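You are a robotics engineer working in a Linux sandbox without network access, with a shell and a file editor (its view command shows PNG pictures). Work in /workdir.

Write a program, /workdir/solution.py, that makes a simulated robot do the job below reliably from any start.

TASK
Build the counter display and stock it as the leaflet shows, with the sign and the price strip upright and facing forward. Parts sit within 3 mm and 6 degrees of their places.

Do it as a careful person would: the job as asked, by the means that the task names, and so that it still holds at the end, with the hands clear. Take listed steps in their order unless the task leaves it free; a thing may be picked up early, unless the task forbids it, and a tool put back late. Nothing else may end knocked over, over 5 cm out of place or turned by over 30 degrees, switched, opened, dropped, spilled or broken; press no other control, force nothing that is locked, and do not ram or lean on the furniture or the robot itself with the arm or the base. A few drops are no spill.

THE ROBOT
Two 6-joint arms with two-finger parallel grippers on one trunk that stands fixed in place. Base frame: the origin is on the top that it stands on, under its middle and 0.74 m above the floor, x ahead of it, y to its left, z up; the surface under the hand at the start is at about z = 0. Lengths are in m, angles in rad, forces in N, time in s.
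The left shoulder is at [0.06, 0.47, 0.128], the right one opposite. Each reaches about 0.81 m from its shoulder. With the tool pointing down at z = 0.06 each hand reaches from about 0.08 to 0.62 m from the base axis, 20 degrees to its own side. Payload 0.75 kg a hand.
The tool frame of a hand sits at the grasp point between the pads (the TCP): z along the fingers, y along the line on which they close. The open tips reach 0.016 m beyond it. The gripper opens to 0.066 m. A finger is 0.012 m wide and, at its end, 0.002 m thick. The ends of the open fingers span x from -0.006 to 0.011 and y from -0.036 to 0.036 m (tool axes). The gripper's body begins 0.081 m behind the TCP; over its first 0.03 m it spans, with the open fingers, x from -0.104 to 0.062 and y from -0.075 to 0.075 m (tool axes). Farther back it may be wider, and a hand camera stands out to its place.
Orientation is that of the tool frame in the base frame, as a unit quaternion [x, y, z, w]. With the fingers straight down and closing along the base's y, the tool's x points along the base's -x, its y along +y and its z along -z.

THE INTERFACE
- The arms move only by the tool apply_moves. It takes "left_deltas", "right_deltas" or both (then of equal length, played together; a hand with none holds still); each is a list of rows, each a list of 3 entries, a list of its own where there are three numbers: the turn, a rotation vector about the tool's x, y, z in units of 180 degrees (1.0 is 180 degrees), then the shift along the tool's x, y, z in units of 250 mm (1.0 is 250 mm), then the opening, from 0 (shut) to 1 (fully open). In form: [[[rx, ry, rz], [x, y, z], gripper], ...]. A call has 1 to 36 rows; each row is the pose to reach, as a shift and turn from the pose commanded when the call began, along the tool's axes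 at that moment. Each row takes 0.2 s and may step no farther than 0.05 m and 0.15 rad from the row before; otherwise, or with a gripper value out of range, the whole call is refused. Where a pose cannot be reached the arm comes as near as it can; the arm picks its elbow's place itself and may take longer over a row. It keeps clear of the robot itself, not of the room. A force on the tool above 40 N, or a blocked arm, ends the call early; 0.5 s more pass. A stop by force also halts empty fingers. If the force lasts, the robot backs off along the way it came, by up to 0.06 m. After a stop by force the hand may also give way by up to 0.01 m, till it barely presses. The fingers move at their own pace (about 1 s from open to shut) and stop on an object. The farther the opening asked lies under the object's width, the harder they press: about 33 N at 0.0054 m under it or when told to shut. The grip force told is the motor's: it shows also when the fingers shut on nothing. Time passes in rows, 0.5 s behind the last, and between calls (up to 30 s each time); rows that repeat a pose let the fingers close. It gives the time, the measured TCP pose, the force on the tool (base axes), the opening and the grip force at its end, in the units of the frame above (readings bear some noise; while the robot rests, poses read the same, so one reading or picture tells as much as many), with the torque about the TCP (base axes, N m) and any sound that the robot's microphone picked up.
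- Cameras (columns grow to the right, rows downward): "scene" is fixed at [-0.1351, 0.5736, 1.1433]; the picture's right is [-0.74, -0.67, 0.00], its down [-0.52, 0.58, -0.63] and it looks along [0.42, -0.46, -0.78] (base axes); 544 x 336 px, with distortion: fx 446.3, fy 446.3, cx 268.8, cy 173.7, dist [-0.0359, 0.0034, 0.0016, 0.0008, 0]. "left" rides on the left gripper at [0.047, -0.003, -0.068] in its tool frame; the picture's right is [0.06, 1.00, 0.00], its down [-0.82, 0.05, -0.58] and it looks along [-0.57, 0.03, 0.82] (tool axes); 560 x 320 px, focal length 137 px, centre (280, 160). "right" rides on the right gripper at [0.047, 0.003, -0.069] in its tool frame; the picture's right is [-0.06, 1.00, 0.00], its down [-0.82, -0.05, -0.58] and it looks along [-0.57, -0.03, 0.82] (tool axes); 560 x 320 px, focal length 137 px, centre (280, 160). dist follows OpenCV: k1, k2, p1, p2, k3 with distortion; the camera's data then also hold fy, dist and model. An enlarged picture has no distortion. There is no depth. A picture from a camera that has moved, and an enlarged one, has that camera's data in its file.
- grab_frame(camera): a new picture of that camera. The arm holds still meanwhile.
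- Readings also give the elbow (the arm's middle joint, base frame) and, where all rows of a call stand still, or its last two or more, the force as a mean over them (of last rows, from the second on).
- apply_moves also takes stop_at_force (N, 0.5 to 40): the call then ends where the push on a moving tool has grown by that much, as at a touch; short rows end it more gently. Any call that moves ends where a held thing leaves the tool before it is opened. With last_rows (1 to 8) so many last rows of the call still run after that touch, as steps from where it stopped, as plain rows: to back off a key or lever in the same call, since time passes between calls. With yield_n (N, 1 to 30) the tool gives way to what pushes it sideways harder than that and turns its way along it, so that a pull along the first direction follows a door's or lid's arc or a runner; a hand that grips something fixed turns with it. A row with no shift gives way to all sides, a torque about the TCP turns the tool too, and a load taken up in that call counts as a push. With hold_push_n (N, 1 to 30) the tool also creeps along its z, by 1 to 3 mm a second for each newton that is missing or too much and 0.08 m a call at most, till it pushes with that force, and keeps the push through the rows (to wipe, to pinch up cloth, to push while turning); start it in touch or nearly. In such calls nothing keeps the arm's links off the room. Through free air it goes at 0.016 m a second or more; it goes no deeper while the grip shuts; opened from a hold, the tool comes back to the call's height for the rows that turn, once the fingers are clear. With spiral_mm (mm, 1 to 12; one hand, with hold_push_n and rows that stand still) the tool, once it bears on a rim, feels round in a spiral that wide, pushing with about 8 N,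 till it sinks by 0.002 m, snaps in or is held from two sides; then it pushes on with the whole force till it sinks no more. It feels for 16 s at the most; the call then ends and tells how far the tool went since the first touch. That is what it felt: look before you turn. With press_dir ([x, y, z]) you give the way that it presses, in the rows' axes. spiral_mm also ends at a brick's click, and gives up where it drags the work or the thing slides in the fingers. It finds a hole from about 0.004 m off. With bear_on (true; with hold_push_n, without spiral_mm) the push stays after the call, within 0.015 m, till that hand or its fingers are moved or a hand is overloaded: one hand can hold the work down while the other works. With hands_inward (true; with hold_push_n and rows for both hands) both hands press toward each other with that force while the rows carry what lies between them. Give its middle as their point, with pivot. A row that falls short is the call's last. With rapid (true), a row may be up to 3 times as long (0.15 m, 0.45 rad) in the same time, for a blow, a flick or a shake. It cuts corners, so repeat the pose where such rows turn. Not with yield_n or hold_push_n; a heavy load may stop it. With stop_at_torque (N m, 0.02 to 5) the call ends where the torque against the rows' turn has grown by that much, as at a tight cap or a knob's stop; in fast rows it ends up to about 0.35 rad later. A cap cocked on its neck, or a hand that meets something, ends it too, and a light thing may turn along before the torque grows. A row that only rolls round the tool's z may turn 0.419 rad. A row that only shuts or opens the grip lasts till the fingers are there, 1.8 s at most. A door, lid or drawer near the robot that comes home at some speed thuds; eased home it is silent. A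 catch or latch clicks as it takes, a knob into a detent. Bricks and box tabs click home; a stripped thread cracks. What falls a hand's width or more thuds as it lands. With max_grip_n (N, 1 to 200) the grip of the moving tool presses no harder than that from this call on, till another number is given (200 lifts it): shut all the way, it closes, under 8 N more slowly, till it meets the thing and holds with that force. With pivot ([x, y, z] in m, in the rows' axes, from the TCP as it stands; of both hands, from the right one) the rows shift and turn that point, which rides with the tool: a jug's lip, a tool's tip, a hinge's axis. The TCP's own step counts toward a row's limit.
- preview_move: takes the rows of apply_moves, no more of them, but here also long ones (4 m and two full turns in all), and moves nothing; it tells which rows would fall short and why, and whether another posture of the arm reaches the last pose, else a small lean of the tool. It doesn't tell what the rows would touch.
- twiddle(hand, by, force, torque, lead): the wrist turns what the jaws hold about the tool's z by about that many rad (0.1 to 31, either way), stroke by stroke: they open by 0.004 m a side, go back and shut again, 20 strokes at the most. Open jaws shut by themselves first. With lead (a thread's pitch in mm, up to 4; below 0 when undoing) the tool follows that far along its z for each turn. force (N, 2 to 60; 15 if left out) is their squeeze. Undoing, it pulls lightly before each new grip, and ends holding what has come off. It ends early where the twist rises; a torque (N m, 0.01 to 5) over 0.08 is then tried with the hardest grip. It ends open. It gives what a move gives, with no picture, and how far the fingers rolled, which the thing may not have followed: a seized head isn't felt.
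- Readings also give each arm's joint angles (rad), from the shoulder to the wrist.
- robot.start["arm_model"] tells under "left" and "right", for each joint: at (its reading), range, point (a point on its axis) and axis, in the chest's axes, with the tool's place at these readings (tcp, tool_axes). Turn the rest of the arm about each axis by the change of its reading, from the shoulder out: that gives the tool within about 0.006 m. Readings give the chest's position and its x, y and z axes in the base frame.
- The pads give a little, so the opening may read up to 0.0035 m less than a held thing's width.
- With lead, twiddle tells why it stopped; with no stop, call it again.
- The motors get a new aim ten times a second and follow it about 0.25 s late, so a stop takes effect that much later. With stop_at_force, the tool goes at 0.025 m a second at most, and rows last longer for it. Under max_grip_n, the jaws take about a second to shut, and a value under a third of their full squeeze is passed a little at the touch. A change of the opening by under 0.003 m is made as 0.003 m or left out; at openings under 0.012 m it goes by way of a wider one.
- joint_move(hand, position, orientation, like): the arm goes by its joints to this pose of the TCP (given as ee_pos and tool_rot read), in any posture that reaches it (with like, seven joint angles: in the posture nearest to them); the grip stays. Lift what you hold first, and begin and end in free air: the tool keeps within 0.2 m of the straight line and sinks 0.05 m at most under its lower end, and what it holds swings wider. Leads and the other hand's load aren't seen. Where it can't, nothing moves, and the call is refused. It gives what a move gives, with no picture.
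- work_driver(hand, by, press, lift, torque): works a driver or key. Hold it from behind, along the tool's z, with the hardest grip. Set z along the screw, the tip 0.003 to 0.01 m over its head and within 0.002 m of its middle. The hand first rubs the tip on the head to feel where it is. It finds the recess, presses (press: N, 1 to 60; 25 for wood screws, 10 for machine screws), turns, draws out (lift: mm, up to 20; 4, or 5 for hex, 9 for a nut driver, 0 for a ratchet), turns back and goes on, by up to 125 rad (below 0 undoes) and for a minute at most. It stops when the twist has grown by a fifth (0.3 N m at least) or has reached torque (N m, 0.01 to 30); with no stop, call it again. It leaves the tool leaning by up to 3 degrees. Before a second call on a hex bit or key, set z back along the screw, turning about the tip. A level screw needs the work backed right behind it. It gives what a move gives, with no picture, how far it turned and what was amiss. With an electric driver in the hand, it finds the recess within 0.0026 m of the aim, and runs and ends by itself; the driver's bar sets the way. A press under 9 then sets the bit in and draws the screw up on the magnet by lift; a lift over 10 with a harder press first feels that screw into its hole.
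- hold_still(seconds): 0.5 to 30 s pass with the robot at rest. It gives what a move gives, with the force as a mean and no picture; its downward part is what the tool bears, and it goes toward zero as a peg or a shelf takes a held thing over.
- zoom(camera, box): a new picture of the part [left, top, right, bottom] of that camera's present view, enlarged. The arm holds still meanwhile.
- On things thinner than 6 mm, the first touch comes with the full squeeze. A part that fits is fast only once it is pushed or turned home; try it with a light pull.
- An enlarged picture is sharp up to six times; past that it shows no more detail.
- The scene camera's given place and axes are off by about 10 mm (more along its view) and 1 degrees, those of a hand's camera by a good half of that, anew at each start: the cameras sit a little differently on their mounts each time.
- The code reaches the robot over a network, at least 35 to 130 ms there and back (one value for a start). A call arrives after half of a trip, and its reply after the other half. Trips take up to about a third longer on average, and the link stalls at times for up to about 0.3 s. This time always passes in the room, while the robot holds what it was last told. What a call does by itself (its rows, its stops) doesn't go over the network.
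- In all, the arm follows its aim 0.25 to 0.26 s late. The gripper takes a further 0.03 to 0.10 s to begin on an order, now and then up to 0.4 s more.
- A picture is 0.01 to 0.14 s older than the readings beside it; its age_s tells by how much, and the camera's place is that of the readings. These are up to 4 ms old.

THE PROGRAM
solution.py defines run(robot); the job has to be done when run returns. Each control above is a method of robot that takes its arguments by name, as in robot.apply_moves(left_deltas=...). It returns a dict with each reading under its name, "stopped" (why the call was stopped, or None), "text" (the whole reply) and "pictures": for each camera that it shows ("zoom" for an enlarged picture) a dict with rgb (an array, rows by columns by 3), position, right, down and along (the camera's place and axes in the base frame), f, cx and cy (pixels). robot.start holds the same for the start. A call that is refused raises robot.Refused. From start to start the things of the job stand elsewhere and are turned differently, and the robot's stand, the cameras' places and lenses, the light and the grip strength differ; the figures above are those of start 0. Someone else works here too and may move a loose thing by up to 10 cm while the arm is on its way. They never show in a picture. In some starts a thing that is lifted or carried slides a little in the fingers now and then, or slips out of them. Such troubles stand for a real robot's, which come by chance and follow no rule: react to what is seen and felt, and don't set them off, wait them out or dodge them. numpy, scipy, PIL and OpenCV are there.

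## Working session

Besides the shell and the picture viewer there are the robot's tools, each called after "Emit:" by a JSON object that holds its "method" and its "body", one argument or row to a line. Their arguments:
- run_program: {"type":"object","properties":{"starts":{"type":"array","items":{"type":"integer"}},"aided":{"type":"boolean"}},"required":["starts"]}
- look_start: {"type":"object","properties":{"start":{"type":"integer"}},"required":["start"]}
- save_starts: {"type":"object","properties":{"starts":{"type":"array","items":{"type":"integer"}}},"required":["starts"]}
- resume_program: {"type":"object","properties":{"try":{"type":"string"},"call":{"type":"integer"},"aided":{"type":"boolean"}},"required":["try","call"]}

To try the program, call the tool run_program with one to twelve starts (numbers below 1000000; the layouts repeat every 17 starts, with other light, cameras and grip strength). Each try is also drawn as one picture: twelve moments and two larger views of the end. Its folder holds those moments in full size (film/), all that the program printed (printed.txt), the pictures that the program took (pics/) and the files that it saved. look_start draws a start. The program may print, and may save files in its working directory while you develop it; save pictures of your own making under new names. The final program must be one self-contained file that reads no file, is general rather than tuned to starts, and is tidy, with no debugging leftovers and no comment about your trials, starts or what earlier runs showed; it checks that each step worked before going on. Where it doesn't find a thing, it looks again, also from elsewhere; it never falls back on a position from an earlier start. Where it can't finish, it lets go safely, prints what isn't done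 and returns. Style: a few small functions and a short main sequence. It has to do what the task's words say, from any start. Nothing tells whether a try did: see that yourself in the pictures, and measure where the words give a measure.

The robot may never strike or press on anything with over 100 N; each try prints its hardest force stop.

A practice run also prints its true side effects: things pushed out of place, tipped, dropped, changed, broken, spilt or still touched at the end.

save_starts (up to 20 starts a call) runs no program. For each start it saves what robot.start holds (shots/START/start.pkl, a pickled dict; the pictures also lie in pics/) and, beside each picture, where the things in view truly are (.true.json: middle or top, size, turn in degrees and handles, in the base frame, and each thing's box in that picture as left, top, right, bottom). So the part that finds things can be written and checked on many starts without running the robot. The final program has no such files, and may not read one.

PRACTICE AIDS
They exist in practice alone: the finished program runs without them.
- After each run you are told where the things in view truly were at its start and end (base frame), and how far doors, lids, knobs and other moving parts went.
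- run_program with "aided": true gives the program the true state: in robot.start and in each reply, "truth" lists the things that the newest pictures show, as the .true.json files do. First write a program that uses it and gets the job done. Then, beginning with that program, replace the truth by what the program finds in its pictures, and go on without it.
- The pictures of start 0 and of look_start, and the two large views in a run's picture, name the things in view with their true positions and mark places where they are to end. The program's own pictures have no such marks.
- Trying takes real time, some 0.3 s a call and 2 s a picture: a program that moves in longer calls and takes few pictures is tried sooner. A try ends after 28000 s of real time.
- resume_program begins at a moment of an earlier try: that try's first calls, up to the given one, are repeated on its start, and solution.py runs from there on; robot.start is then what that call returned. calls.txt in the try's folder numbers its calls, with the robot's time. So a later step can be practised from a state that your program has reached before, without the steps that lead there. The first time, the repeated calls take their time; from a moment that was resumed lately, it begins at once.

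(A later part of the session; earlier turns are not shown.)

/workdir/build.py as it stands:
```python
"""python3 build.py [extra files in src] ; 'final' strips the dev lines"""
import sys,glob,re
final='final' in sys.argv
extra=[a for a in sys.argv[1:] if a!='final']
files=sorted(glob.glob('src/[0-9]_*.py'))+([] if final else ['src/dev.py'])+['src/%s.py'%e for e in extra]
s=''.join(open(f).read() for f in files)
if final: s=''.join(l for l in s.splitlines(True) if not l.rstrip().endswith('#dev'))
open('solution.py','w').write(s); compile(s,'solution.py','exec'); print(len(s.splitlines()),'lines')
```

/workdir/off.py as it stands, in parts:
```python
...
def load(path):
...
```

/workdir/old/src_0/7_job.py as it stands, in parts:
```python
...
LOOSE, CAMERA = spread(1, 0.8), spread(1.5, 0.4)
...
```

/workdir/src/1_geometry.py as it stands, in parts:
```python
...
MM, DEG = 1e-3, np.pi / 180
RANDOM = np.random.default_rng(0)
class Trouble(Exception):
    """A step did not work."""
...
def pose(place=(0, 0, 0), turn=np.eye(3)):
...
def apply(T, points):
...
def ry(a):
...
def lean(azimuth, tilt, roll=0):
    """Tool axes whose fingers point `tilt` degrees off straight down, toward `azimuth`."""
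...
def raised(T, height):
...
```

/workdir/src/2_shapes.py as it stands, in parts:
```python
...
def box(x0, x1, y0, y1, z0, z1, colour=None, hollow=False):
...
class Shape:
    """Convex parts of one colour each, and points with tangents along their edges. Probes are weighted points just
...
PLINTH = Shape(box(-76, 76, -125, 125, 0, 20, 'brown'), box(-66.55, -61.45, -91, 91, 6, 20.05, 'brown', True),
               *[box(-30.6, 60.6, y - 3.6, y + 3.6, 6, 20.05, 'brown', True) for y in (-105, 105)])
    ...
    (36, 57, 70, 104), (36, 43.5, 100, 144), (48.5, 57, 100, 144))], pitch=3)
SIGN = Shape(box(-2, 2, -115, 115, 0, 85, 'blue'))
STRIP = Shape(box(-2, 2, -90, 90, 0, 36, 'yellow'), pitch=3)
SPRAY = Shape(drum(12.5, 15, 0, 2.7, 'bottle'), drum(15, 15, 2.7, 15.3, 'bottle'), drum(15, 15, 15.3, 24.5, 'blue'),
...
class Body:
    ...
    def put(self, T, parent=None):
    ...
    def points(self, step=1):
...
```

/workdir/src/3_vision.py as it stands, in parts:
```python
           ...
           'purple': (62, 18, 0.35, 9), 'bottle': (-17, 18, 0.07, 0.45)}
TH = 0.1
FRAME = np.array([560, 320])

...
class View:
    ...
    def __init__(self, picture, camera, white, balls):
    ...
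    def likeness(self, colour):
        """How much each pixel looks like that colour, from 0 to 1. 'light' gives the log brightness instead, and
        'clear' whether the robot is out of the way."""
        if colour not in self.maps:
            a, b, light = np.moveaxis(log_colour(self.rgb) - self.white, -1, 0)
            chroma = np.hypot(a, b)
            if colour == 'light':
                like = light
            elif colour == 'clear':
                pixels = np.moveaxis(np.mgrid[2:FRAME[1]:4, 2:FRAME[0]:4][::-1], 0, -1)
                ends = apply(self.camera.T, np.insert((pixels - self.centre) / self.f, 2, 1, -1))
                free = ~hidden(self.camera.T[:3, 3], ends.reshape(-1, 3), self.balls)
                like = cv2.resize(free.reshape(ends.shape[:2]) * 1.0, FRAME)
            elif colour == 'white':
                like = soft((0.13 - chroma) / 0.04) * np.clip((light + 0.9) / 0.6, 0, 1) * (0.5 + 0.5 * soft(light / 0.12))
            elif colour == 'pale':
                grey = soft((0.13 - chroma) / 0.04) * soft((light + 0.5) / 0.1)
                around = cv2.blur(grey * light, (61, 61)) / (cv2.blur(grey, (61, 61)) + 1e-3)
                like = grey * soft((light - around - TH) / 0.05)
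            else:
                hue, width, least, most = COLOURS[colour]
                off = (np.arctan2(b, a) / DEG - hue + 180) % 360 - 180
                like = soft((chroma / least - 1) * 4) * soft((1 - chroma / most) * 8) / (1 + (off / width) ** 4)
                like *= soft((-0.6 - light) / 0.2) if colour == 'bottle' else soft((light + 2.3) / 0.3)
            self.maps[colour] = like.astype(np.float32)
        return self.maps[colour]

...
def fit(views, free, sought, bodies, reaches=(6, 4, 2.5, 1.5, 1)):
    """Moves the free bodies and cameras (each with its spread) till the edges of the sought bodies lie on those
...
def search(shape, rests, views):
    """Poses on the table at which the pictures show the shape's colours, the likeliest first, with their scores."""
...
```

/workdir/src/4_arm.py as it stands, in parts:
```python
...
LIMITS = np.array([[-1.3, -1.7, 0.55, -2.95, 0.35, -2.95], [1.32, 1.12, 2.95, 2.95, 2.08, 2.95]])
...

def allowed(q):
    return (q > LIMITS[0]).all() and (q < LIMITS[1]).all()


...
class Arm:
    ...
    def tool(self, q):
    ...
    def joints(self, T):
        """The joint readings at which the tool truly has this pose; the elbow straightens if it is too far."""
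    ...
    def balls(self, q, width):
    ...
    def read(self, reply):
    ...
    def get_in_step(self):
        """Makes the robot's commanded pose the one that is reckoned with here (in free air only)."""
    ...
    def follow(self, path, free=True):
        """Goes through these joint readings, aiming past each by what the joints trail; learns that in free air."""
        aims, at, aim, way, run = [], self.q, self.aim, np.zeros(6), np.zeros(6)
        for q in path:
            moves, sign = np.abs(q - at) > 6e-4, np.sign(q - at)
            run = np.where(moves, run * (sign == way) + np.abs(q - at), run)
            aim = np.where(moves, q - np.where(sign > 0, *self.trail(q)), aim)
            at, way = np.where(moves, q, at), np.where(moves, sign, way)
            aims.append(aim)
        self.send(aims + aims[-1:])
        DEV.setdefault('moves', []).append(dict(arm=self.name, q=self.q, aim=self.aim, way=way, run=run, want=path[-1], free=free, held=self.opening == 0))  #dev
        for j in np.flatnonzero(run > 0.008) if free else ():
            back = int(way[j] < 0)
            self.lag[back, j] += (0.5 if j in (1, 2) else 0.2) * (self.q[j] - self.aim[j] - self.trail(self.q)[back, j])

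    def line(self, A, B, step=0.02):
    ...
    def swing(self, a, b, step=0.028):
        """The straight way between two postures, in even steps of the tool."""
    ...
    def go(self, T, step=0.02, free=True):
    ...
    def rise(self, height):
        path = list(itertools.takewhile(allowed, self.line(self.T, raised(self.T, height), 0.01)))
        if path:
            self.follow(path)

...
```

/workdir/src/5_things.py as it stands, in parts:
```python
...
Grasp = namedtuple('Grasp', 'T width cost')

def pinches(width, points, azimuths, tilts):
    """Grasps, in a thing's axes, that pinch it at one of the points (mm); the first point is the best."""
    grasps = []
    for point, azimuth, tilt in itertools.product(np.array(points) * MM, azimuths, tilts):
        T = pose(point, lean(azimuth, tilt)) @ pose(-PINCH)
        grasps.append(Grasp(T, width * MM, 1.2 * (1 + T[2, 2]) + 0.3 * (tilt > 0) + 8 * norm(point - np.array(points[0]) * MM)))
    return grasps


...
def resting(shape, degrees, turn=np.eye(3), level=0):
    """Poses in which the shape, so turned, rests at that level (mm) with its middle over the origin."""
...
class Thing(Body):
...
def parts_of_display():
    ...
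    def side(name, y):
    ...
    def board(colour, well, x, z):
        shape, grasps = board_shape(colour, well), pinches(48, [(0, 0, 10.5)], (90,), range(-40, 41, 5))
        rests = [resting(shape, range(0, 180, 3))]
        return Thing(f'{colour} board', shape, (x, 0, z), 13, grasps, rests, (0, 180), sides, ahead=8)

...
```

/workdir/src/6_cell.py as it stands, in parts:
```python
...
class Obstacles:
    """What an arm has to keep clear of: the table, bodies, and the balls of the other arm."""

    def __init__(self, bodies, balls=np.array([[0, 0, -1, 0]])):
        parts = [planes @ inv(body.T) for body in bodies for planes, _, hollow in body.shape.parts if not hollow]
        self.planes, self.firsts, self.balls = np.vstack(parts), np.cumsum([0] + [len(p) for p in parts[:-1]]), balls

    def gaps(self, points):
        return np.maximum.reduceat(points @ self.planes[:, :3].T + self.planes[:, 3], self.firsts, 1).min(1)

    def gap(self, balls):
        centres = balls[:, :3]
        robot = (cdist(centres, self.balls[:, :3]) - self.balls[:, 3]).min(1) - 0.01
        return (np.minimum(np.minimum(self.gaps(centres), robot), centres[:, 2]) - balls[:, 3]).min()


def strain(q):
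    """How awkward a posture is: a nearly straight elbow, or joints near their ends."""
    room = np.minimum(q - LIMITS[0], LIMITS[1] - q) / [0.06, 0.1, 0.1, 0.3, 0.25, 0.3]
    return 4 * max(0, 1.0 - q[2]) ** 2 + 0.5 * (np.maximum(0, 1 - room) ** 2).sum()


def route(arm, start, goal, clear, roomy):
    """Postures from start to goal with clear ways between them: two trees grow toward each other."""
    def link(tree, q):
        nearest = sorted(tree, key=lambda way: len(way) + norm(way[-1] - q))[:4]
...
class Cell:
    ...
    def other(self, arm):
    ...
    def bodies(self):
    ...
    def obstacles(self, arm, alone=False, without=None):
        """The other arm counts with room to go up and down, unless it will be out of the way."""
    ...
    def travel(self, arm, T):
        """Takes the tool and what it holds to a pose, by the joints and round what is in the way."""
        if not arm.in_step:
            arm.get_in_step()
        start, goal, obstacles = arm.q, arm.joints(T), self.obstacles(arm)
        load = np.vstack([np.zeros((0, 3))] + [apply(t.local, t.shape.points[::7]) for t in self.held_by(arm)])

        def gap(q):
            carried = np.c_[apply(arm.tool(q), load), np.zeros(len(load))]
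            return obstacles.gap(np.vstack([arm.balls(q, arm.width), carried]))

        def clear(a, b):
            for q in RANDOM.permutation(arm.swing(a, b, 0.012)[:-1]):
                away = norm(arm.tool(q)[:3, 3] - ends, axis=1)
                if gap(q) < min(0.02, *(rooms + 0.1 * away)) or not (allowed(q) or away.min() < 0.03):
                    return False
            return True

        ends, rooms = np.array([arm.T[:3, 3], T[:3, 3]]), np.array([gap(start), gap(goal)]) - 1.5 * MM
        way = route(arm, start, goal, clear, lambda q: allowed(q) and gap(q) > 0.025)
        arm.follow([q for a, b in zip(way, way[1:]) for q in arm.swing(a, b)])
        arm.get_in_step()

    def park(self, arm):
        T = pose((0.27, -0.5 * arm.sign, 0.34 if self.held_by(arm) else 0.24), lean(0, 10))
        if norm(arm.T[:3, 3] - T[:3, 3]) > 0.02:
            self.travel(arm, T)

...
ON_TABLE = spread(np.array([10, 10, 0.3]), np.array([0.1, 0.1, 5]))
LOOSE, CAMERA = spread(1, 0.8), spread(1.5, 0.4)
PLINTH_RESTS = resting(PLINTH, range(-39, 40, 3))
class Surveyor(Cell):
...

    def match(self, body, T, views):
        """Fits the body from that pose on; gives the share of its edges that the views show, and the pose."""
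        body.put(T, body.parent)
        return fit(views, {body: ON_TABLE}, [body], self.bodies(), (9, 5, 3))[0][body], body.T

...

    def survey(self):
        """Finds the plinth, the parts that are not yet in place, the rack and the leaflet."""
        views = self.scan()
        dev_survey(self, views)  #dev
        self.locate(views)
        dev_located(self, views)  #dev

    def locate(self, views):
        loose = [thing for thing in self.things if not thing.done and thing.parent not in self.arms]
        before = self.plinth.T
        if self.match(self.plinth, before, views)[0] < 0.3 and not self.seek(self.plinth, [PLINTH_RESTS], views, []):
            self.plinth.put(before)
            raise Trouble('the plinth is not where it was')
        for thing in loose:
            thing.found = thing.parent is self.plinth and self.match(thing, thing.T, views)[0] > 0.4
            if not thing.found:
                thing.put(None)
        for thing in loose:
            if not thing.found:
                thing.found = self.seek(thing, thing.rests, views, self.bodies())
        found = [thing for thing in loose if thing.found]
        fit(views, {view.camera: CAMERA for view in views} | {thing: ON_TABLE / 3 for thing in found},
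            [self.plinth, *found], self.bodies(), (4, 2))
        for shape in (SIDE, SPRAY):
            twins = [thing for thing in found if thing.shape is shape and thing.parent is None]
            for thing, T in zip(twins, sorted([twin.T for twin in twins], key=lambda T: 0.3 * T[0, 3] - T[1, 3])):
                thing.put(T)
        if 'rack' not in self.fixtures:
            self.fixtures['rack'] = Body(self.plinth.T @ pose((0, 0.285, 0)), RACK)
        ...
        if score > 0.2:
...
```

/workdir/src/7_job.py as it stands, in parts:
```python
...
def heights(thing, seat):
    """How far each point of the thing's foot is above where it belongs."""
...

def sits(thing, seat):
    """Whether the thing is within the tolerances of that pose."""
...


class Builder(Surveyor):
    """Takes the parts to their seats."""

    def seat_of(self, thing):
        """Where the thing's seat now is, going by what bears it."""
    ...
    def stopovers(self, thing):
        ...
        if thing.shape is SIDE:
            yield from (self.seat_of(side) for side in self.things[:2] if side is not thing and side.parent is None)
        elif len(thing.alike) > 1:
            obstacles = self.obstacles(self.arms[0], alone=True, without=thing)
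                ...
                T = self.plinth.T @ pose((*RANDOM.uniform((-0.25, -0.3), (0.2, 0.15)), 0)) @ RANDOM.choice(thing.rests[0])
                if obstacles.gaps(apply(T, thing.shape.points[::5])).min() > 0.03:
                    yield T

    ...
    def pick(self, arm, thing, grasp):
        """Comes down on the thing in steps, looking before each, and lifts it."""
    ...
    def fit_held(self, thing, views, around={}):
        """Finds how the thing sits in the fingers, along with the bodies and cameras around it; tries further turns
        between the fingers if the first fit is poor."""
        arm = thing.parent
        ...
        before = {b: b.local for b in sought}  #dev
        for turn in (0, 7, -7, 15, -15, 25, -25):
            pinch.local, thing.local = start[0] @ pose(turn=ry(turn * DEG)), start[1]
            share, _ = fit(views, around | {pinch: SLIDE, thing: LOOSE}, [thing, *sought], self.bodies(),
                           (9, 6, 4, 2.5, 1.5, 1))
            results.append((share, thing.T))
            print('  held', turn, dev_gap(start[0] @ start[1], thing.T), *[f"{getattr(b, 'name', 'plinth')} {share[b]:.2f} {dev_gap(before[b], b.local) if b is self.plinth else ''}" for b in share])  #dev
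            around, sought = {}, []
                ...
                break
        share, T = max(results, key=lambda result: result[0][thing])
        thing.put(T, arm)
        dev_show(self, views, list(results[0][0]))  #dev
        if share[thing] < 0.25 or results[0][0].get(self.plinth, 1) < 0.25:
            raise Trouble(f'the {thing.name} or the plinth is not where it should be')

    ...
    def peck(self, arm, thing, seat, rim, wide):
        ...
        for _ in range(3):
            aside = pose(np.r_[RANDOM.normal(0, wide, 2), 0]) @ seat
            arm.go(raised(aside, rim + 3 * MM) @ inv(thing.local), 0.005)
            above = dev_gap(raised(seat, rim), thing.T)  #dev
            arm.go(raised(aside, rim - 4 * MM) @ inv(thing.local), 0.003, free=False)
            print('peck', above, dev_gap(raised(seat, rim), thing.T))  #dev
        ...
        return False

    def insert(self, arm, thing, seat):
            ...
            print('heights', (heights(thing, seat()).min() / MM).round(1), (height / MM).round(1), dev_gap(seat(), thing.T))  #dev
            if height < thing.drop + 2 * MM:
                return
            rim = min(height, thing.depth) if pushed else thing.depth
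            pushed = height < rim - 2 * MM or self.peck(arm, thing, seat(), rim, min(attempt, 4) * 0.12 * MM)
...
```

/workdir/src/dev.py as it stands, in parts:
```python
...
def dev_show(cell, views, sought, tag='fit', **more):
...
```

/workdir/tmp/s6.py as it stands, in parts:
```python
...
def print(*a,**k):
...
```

```bash
cd /workdir && cat > ed.py <<'EOF'
def edit(p,*pairs):
    s=open('src/'+p).read()
    for a,b in pairs:
        if isinstance(a,tuple):
            i=s.index(a[0]); j=s.index(a[1],i) if a[1] else len(s); s=s[:i]+b+s[j:]
        else:
            assert s.count(a)==1,(p,a,s.count(a))
            s=s.replace(a,b)
    open('src/'+p,'w').write(s)
EOF
python3 - <<'EOF'
exec(open('ed.py').read())
edit('3_vision.py',("TH = 0.1\n",""),("around - TH","around - 0.12"))
edit('4_arm.py',
("""def allowed(q):
    return (q > LIMITS[0]).all() and (q < LIMITS[1]).all()
""","""def allowed(q, slack=0):
    return (q > LIMITS[0] - slack).all() and (q < LIMITS[1] + slack).all()
"""),
("""        path = list(itertools.takewhile(allowed, self.line(self.T, raised(self.T, height), 0.01)))
""","""        way = self.line(self.T, raised(self.T, height), 0.01)
        path = list(itertools.takewhile(lambda q: allowed(q, 0.022), way))
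"""),
("want=path[-1], free","want=path[-1], path=np.array(path), free"))
edit('5_things.py',
("def pinches(width, points, azimuths, tilts):","def pinches(width, points, azimuths, tilts, cost=0):"),
("""        grasps.append(Grasp(T, width * MM, 1.2 * (1 + T[2, 2]) + 0.3 * (tilt > 0) + 8 * norm(point - np.array(points[0]) * MM)))
""","""        awkward = 1.2 * (1 + T[2, 2]) + 0.3 * (tilt > 0) + 8 * norm(point - np.array(points[0]) * MM)
        grasps.append(Grasp(T, width * MM, cost + awkward))
"""),
("""        rests = [resting(shape, range(0, 180, 3))]
""","""        grasps += pinches(52 - 2 * well, [(0, 0, 13)], (0,), range(-40, 41, 5), cost=2)
        rests = [resting(shape, range(0, 180, 3))]
"""))
edit('6_cell.py',
(("    def __init__(self, bodies, balls","def strain(q)"),'''    def __init__(self, bodies, balls=np.array([[0, 0, -1, 0]])):
        solids = [[planes @ inv(body.T) for planes, _, hollow in body.shape.parts if not hollow] for body in bodies]
        parts = sum(solids, [])
        self.planes, self.balls = np.vstack(parts), balls
        self.parts, self.bodies = (np.cumsum([0] + [len(group) for group in groups[:-1]]) for groups in (parts, solids))

    def distances(self, points):
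        """From each point to each body."""
        to_parts = np.maximum.reduceat(points @ self.planes[:, :3].T + self.planes[:, 3], self.parts, 1)
        return np.minimum.reduceat(to_parts, self.bodies, 1)

    def gaps(self, balls):
        """The room between the balls and each obstacle."""
        centres = balls[:, :3]
        robot = (cdist(centres, self.balls[:, :3]) - self.balls[:, 3]).min(1) - 0.01
        return (np.c_[self.distances(centres), robot, centres[:, 2]] - balls[:, 3:]).min(0)

    def gap(self, balls):
        return self.gaps(balls).min()


'''),
(("        def gap(q):\n            carried","    def park("),'''        def gaps(q):
            carried = np.c_[apply(arm.tool(q), load), np.zeros(len(load))]
            return obstacles.gaps(np.vstack([arm.balls(q, arm.width), carried]))

        def clear(a, b):
            for q in RANDOM.permutation(arm.swing(a, b, 0.008)[:-1]):
                away = norm(arm.tool(q)[:3, 3] - ends, axis=1, keepdims=True)
                needed = np.minimum((rooms + 0.12 * away).min(0), 0.02)
                if not allowed(q, 0.022 * (away.min() < 0.05)) or (gaps(q) < needed).any():
                    return False
            return True

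        ends = np.array([arm.T[:3, 3], T[:3, 3]])
        rooms = np.array([np.minimum(room, max(room.min(), 7 * MM)) for room in (gaps(start), gaps(goal))]) - 1.5 * MM
        way = route(arm, start, goal, clear, lambda q: allowed(q) and gaps(q).min() > 0.025)
        arm.follow([q for a, b in zip(way, way[1:]) for q in [a, *arm.swing(a, b)]])
        arm.get_in_step()

'''),
("apply(t.local, t.shape.points[::7])","apply(t.local, t.shape.points[::5])"),
(("    def match(self, body","    def survey(self"),'''    def guesses(self, body, rests, last, views):
        """Poses at which the body may be, with scores: where it last was, then where its colours show."""
        if last is not None:
            yield last, 0.3
        for group in rests:
            yield from [(T, score) for T, score in search(body.shape, group, views) if score > 0.07]

    def seek(self, body, rests, last, views):
        """Puts the body where its colours and edges show best and no other body stands; tells whether it was found."""
        others, core = self.bodies(), body.shape.points[::9] * 0.9 + body.shape.centre * 0.1
        best, best_T = 0, last
        for T, score in self.guesses(body, rests, last, views):
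            free = T is last or not others or Obstacles(others).distances(apply(T, core)).min() > 0
            if free and score * 0.6 > best:
                body.put(T)
                share = fit(views, {body: ON_TABLE}, [body], self.bodies(), (9, 5, 3))[0][body]
                print('   seek', getattr(body, 'name', 'plinth'), round(score, 2), round(share, 2), T[:3, 3].round(3))  #dev
                if share > 0.12 and share * score > best:
                    best, best_T = share * score, body.T
                if share > 0.6:
                    break
        body.put(best_T if best else None)
        return best > 0

'''),
(("        before = self.plinth.T\n        if self.match","        found = [thing for thing in loose if thing.found]"),'''        last = {body: body.T for body in self.bodies()}
        if fit(views, {self.plinth: ON_TABLE}, [self.plinth], self.bodies(), (9, 5, 3))[0][self.plinth] < 0.3:
            self.plinth.put(last[self.plinth])
            T, score = search(PLINTH, PLINTH_RESTS, views)[0]
            self.plinth.put(T)
            if fit(views, {self.plinth: ON_TABLE}, [self.plinth], self.bodies(), (9, 5, 3))[0][self.plinth] < 0.3:
                self.plinth.put(last[self.plinth])
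                raise Trouble('the plinth is not to be seen')
        for thing in loose:
            thing.put(None)
        for thing in loose:
            thing.found = self.seek(thing, last.get(thing), views)
        for thing in loose:
            if not thing.found:
                thing.put(last.get(thing))
'''))
edit('6_cell.py',
(("    def guesses(self","    def survey(self"),'''    def guesses(self, thing, last, views):
        """Poses at which the thing may be, with scores: where it last was, then where its colours show. Where
        another thing stands is left out."""
        others, core = Obstacles(self.bodies()), thing.shape.points[::9] * 0.9 + thing.shape.centre * 0.1
        twins = [other for other in self.bodies() if other.shape is thing.shape]
        if last is not None and all(norm((twin.T - last)[:3, 3]) > 0.02 for twin in twins):
            yield last, 0.3
        for group in thing.rests:
            yield from [(T, score) for T, score in search(thing.shape, group, views)
                        if score > 0.07 and others.distances(apply(T, core)).min() > 0][:4]

    def match(self, body, T, views):
        """Fits the body from that pose on; gives the share of its edges that the views show."""
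        body.put(T)
        return fit(views, {body: ON_TABLE}, [body], self.bodies(), (9, 5, 3))[0][body]

    def seek(self, thing, last, views):
        """Puts the thing where its colours and edges show best; tells whether it was found."""
        best, place = 0, None
        for T, score in self.guesses(thing, last, views):
            share = self.match(thing, T, views) if score * 0.7 > best else 0
            if share: print('   seek', thing.name, round(score, 2), round(share, 2), T[:3, 3].round(3))  #dev
            if share > 0.12 and share * score > best:
                best, place = share * score, thing.T
            if share > 0.6:
                break
        thing.put(place)
        return best > 0

'''),
(("        if fit(views, {self.plinth: ON_TABLE}, [self.plinth], self.bodies(), (9, 5, 3))[0][self.plinth] < 0.3:\n            self.plinth.put(last","        for thing in loose:\n            thing.put(None)"),'''        if not any(self.match(self.plinth, T, views) > 0.3
                   for T in (self.plinth.T, search(PLINTH, PLINTH_RESTS, views)[0][0])):
            self.plinth.put(last[self.plinth])
            raise Trouble('the plinth is not to be seen')
'''),
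("if thing.shape is shape and thing.parent is None]","if thing.shape is shape and thing.T[2, 3] < 0.03]"))
edit('7_job.py',
(("def sits(thing","class Builder"),'''def aside(thing, seat):
    """How far the thing stands beside that place, however it may lean."""
    spine = np.outer(np.linspace(0, 2, 5), thing.shape.centre)
    return norm((apply(thing.T, spine) - apply(seat, spine))[:, :2], axis=1).min()


def sits(thing, seat):
    return aside(thing, seat) < 2.7 * MM and np.abs(heights(thing, seat)).max() < 4.5 * MM


'''),
("obstacles.gaps(apply(T, thing.shape.points[::5])).min() > 0.03","obstacles.distances(apply(T, thing.shape.points[::5])).min() > 0.025"),
("""            yield from (self.seat_of(side) for side in self.things[:2] if side is not thing and side.parent is None)
""","""            slots = [self.seat_of(side) for side in self.things[:2] if side is not thing]
            yield from (T for T in slots if all(aside(side, T) > 0.02 for side in self.things[:2] if side.found))
"""),
("""tries further turns
        between the fingers if the first fit is poor.""","""tries other turns
        and slides between the fingers if the first fit is poor."""),
("""        for turn in (0, 7, -7, 15, -15, 25, -25):
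            pinch.local, thing.local = start[0] @ pose(turn=ry(turn * DEG)), start[1]
""","""        up, along = arm.T[2, :3], np.cross(arm.T[2, :3], (0, 1, 0))
        nudges = [pose(turn=ry(a * DEG)) for a in (0, 7, -7, 15, -15, 25, -25)] + [pose(-10 * MM * up)]
        for nudge in nudges + [pose(slide * MM * along) for slide in (12, -12, 24, -24)]:
            pinch.local, thing.local = start[0] @ nudge, start[1]
"""),
("            results.append((share, thing.T))\n","            results.append((share[thing] - 0.06 * bool(results), thing.T, share.get(self.plinth, 1)))\n"),
("print('  held', turn,","print('  held', len(results) - 1,"),
("""        share, T = max(results, key=lambda result: result[0][thing])
        thing.put(T, arm)
        dev_show(self, views, list(results[0][0]))  #dev
        if share[thing] < 0.25 or results[0][0].get(self.plinth, 1) < 0.25:
""","""        share, T, _ = max(results, key=lambda result: result[0])
        thing.put(T, arm)
        dev_show(self, views, [thing, *before])  #dev
        if min(share, results[0][2]) < 0.2:
"""),
("            aside = pose(np.r_[RANDOM.normal(0, wide, 2), 0]) @ seat\n            arm.go(raised(aside, rim + 3","            T = pose(np.r_[RANDOM.normal(0, wide, 2), 0]) @ seat\n            arm.go(raised(T, rim + 3"),
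("arm.go(raised(aside, rim - 4","arm.go(raised(T, rim - 4"),
("""            if height < thing.drop + 2 * MM:
                return
""","""            if height < thing.drop + 2 * MM and aside(thing, seat()) < (1.3 + 0.2 * attempt) * MM:
                return
"""))
EOF
python3 build.py; cat > tmp/reg.py <<'EOF'
import sys
exec(open('off.py').read())
res={}
for run in sys.argv[1:]:
  for p in sorted(glob.glob('runs/%s/*fit.pkl'%run)+glob.glob('runs/%s/*pick.pkl'%run)):
    c,views,s=load(p); t=s[0]
    sh,_=fit(views,{t:ON_TABLE if 'pick' in p else 2*LOOSE},s[:2],c.bodies(),(3,1.5,1))
    kind=('pick' if 'pick' in p else 'own' if len(s)==1 else 'both')
    res.setdefault((t.name.split()[-1],kind),[]).append((round(100*sh[t]),run[-2:]+':'+p.split('/')[-1][:3]))
    if len(s)>1: res.setdefault(('plinth',kind),[]).append((round(100*sh[s[1]]),run[-2:]+':'+p.split('/')[-1][:3]))
for k in sorted(res):
    v=sorted(res[k]); builtins.print(k,len(v),'med',v[len(v)//2][0],*['%d@%s'%x for x in v[:5]])
EOF
python3 - 016_start0 016_start9 016_start11 016_start13 < tmp/reg.py & python3 - < tmp/s6.py; wait
```

```text
1305 lines
START 0
0,1,-0 | 1,1,0 | 0,-0,0 | 1,-1,0 | -2,1,1 | 2,2,-0 | -420,-121,0 | 421,120,0 | 1,-0,0 | 2,-2,0 | -1,-0,0 | 1,-0,0 | 0,-0,0
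[7.1 6.2 0.0 | 0.0 0.0 -2.0] 19s
START 2
0,1,-0 | 1,1,-0 | -1,-0,-0 | -1,0,-1 | -0,0,-0 | 1,1,-0 | 326,99,0 | -327,-99,0 | 1,-1,0 | -1,-1,0 | -3,-1,0 | -1,-2,0 | -2,-0,0 | -0,-0,0
[-1.5 -3.1 0.0 | 0.0 0.0 -2.0] 26s
START 3
-0,-0,0 | -0,-0,0 | -0,-1,-0 | 0,-1,0 | -1,-0,0 | 0,-0,-0 | 1,0,0 | 0,-1,0 | 0,-1,0 | 1,-2,0 | 0,-0,0 | -0,-0,0 | -0,-1,0 | 1,-2,0
[-2.2 -2.2 0.0 | 0.0 0.0 -1.0] 18s
START 5
1,1,-0 | 1,1,-0 | 0,-1,0 | 0,-1,0 | 7,7,-2 | 1,1,-0 | -1,0,0 | 1,-1,0 | 2,-0,0 | 1,-2,0 | 0,-1,0 | 1,-1,0 | 0,-1,0 | 0,-1,0
[-1.1 -15.0 0.0 | 0.0 0.0 -1.0] 20s
START 7
-0,0,0 | -0,0,0 | 1,-1,0 | 1,-1,0 | -1,-0,0 | -0,0,0 | 0,-2,0 | 1,-0,0 | 1,-1,0 | 0,-0,0 | 0,-0,0 | 1,0,0 | 1,-1,0 | 1,-1,0
[1.8 -1.1 0.0 | 0.0 0.0 -2.0] 25s
START 8
1,1,0 | 1,1,0 | -0,-0,0 | 1,-0,-0 | 1,1,-0 | 1,1,-0 | 2,1,0 | 2,1,0 | 2,-0,0 | 2,-3,0 | 0,-2,0 | 1,0,0 | 1,-2,0 | 0,0,0
[0.9 -1.4 0.0 | 0.0 0.0 -2.0] 19s
START 9
1,1,0 | 1,1,-0 | -1,0,0 | -1,-0,0 | -1,0,0 | 2,2,-0 | -0,0,0 | 1,-0,0 | -1,0,0 | 1,-0,0 | -1,-1,0 | 0,-0,0 | -0,-0,0 | 0,-1,0
[5.4 1.0 0.0 | 0.0 0.0 -5.0] 26s
START 11
2,2,0 | 2,2,0 | 2,1,0 | 2,1,0 | 2,1,0 | 2,3,-0 | 3,2,0 | 3,2,0 | 2,0,0 | 3,1,0 | 2,1,0 | 1,1,0 | 3,0,0 | 1,0,0
[-1.4 -2.0 0.0 | 0.0 0.0 -1.0] 24s
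('board', 'both') 26 med 87 76@t0:028 77@t9:035 78@13:034 78@t9:036 79@t0:029
('board', 'own') 16 med 92 72@t9:024 74@11:024 77@t9:025 79@11:017 82@t0:025
('board', 'pick') 16 med 93 64@t9:022 78@t9:023 80@11:023 85@t9:030 90@t9:029
('jar', 'both') 61 med 82 70@t0:107 70@t0:126 72@11:094 72@t9:091 73@13:098
('jar', 'own') 32 med 81 63@13:117 63@t0:090 65@t9:113 66@t0:117 67@t9:112
('jar', 'pick') 32 med 98 63@t0:089 64@t9:096 65@t9:111 66@t0:088 66@t9:095
('plinth', 'both') 201 med 60 20@t0:046 29@t0:047 32@t0:109 32@t0:111 33@t0:077
('side', 'both') 30 med 82 62@t0:005 73@t9:005 74@t0:006 74@t9:013 77@t9:012
('side', 'own') 20 med 82 55@t0:004 61@t9:010 73@13:010 73@t9:003 77@t9:004
('side', 'pick') 20 med 91 68@t9:008 77@t9:009 80@13:001 84@t0:001 87@t0:002
('sign', 'both') 14 med 83 18@13:048 27@13:049 30@13:051 34@13:052 37@13:050
('sign', 'own') 8 med 92 73@t9:053 76@t9:052 90@13:047 91@13:046 92@11:039
('sign', 'pick') 8 med 96 86@t0:042 86@t9:050 91@13:045 92@t9:051 96@11:036
('spray', 'both') 56 med 69 52@13:070 55@11:061 55@13:071 57@t0:070 57@t9:070
('spray', 'own') 34 med 80 65@13:055 66@t0:066 66@t9:082 67@t0:073 68@t9:066
('spray', 'pick') 55 med 73 39@11:057 47@11:066 49@t0:065 51@11:058 55@13:061
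('strip', 'both') 14 med 81 48@13:043 49@t9:044 51@t0:036 70@11:033 70@t9:043
('strip', 'own') 8 med 92 91@13:038 91@13:039 91@t9:039 91@t9:040 92@t0:033
('strip', 'pick') 8 med 95 86@t0:030 94@13:037 95@t0:031 95@t9:037 95@t9:038
```

```bash
cd /workdir && python3 - 016_start 13:048 13:052 0:046 < show.py
```

```text
(no output)
```

View /workdir/tmp/show.jpg

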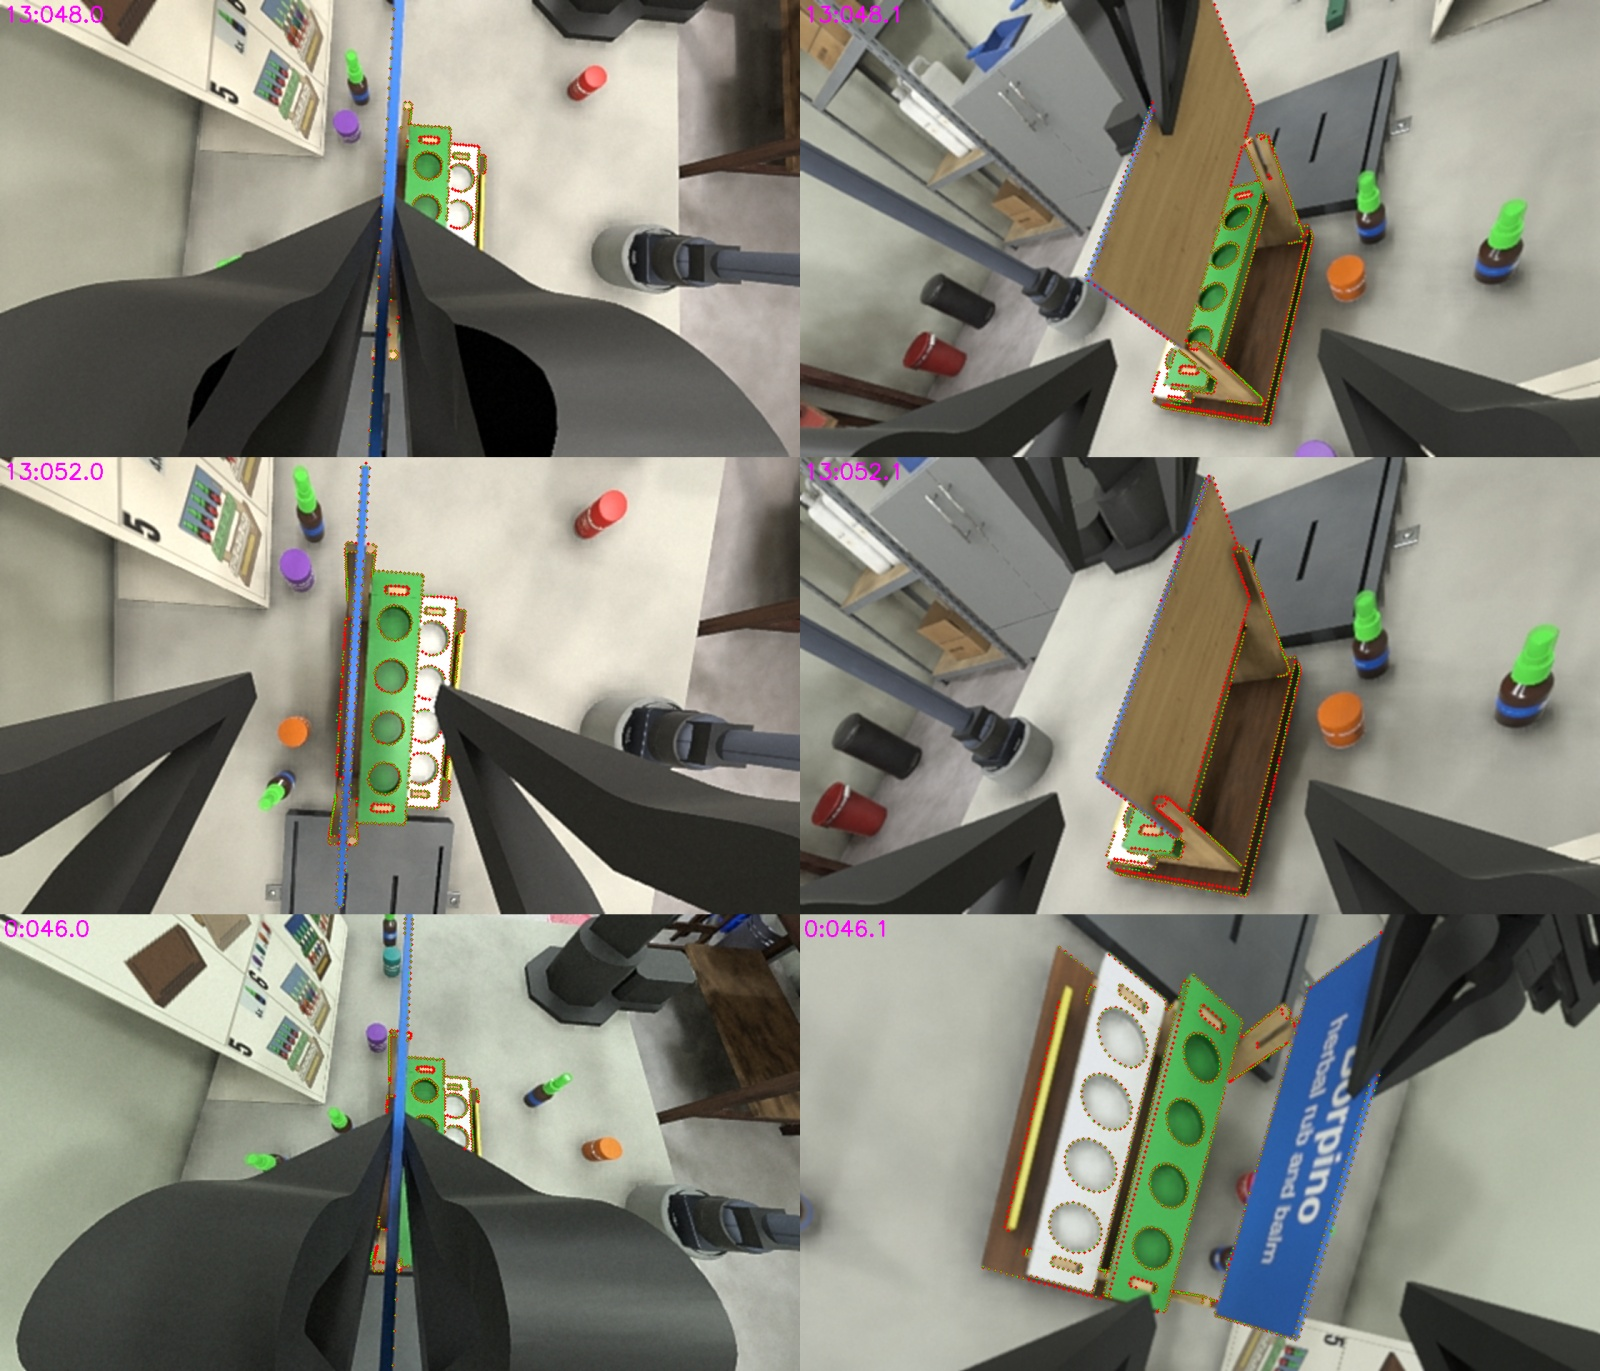

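```bash
cd /workdir && python3 - <<'EOF'
exec(open('ed.py').read())
edit('2_shapes.py',
("SIGN = Shape(box(-2, 2, -115, 115, 0, 85, 'blue'))","SIGN = Shape(box(-2, 2, -115, 115, 0, 85, 'blue'), box(2, 2.02, -115, 115, 0, 85, 'wood', True))"),
("STRIP = Shape(box(-2, 2, -90, 90, 0, 36, 'yellow'), pitch=3)","STRIP = Shape(box(-2, 2, -90, 90, 0, 36, 'yellow'), box(2, 2.02, -90, 90, 0, 36, 'wood', True), pitch=3)"))
edit('7_job.py',
("thing.T, share.get(self.plinth, 1)))","thing.T, [share[body] for body in sought]))"),
("if min(share, results[0][2]) < 0.2:","if share < 0.2 or np.median(results[0][2] or 1) < 0.3:"),
("the {thing.name} or the plinth is not","the {thing.name} or the display is not"))
EOF
python3 build.py; python3 - 016_start0 016_start9 016_start11 016_start13 < tmp/reg.py | grep 'sign\|strip' & python3 - < tmp/s6.py | cut -c1-70; wait; cat > tmp/h1.py <<'EOF'
exec(open('off.py').read())
class Rb: start=pickle.load(open('shots/3/start.pkl','rb'))
job=Builder(Rb)
c,views,s=load('runs/016_start3/041fit.pkl')
job.plinth.put(c.plinth.T)
for t,u in zip(job.things,c.things): t.put(u.T)
sign=job.things[5]; arm=job.arms[0]; arm.q=arm.joints(views[0].camera.T@inv(arm.eye)); sign.put(sign.T,arm)
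def dev_show(*a): pass
job.fit_held(sign,views,{v.camera:CAMERA for v in views}|{job.plinth:ON_TABLE/4})
EOF
python3 - < tmp/h1.py
```

```text
1305 lines
START 0
0,1,-0 | 1,1,0 | -0,-0,0 | 1,-1,0 | 1,0,0 | 2,2,-0 | -420,-121,0 | 421
[7.1 6.2 0.0 | 0.0 0.0 -2.0] 20s
START 2
0,1,-0 | 1,1,-0 | -1,-0,-0 | -1,0,-1 | 0,1,-0 | 1,1,-0 | 326,99,0 | -3
[-1.5 -3.1 0.0 | 0.0 0.0 -2.0] 29s
START 3
-0,-0,0 | -0,-0,0 | -0,-1,-0 | 0,-1,0 | -1,-0,0 | 0,0,-0 | 1,0,0 | 0,-
[-2.2 -2.2 0.0 | 0.0 0.0 -1.0] 21s
START 5
1,1,-0 | 1,1,0 | 0,-1,0 | 0,-1,0 | 8,-2,-0 | 1,1,-0 | -1,0,0 | 1,-1,0 
[-1.4 -3.0 0.0 | 0.0 0.0 -1.0] 19s
START 7
-0,0,0 | -0,0,0 | 1,-1,0 | 1,-1,0 | -0,-0,0 | 0,1,0 | -0,-2,0 | 1,-0,0
[1.8 -1.1 0.0 | 0.0 0.0 -2.0] 23s
START 8
1,1,0 | 1,1,-0 | -0,-0,0 | 1,-0,-0 | 1,1,-0 | 1,1,-0 | 2,1,0 | 2,1,0 |
[0.9 -1.4 0.0 | 0.0 0.0 -2.0] 18s
START 9
1,1,0 | 1,1,0 | -1,0,0 | -1,-0,0 | 1,1,-0 | 2,2,-0 | -0,0,0 | 1,-0,0 |
[5.4 1.0 0.0 | 0.0 0.0 -5.0] 26s
START 11
2,2,0 | 2,2,0 | 2,1,0 | 2,1,0 | 2,1,0 | 1,3,-0 | 3,2,0 | 3,2,0 | 2,0,0
[-1.4 -2.0 0.0 | 0.0 0.0 -1.0] 24s
('sign', 'both') 14 med 79 57@13:049 66@13:050 68@13:051 68@13:052 69@t0:047
('sign', 'own') 8 med 96 85@t9:052 95@t0:044 95@t9:053 96@11:039 96@13:047
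('sign', 'pick') 8 med 95 78@t0:042 78@t9:050 89@11:036 89@t9:051 95@13:045
('strip', 'both') 14 med 84 53@13:043 53@t9:044 56@t0:036 73@13:042 79@t9:043
('strip', 'own') 8 med 96 85@t9:040 86@t9:039 92@13:038 94@13:039 96@t0:033
('strip', 'pick') 8 med 95 86@t9:037 87@t0:030 87@t9:038 95@13:037 95@t0:031
  held 0 [-0.1 4.1 -0.4 | 0.2 0.1 0.1] sign 0.17  plinth 0.90 [0.2 -0.1 0.0 | -0.0 0.0 0.1]
  held 1 [-0.1 1.3 -0.4 | 0.2 0.0 0.1] sign 0.22 
  held 2 [-0.1 9.6 -0.4 | 0.2 0.0 0.1] sign 0.19 
  held 3 [0.4 -15.6 -3.3 | -7.7 -0.4 0.6] sign 0.10 
  held 4 [-0.1 20.9 -0.4 | 0.2 0.0 0.1] sign 0.94 
```

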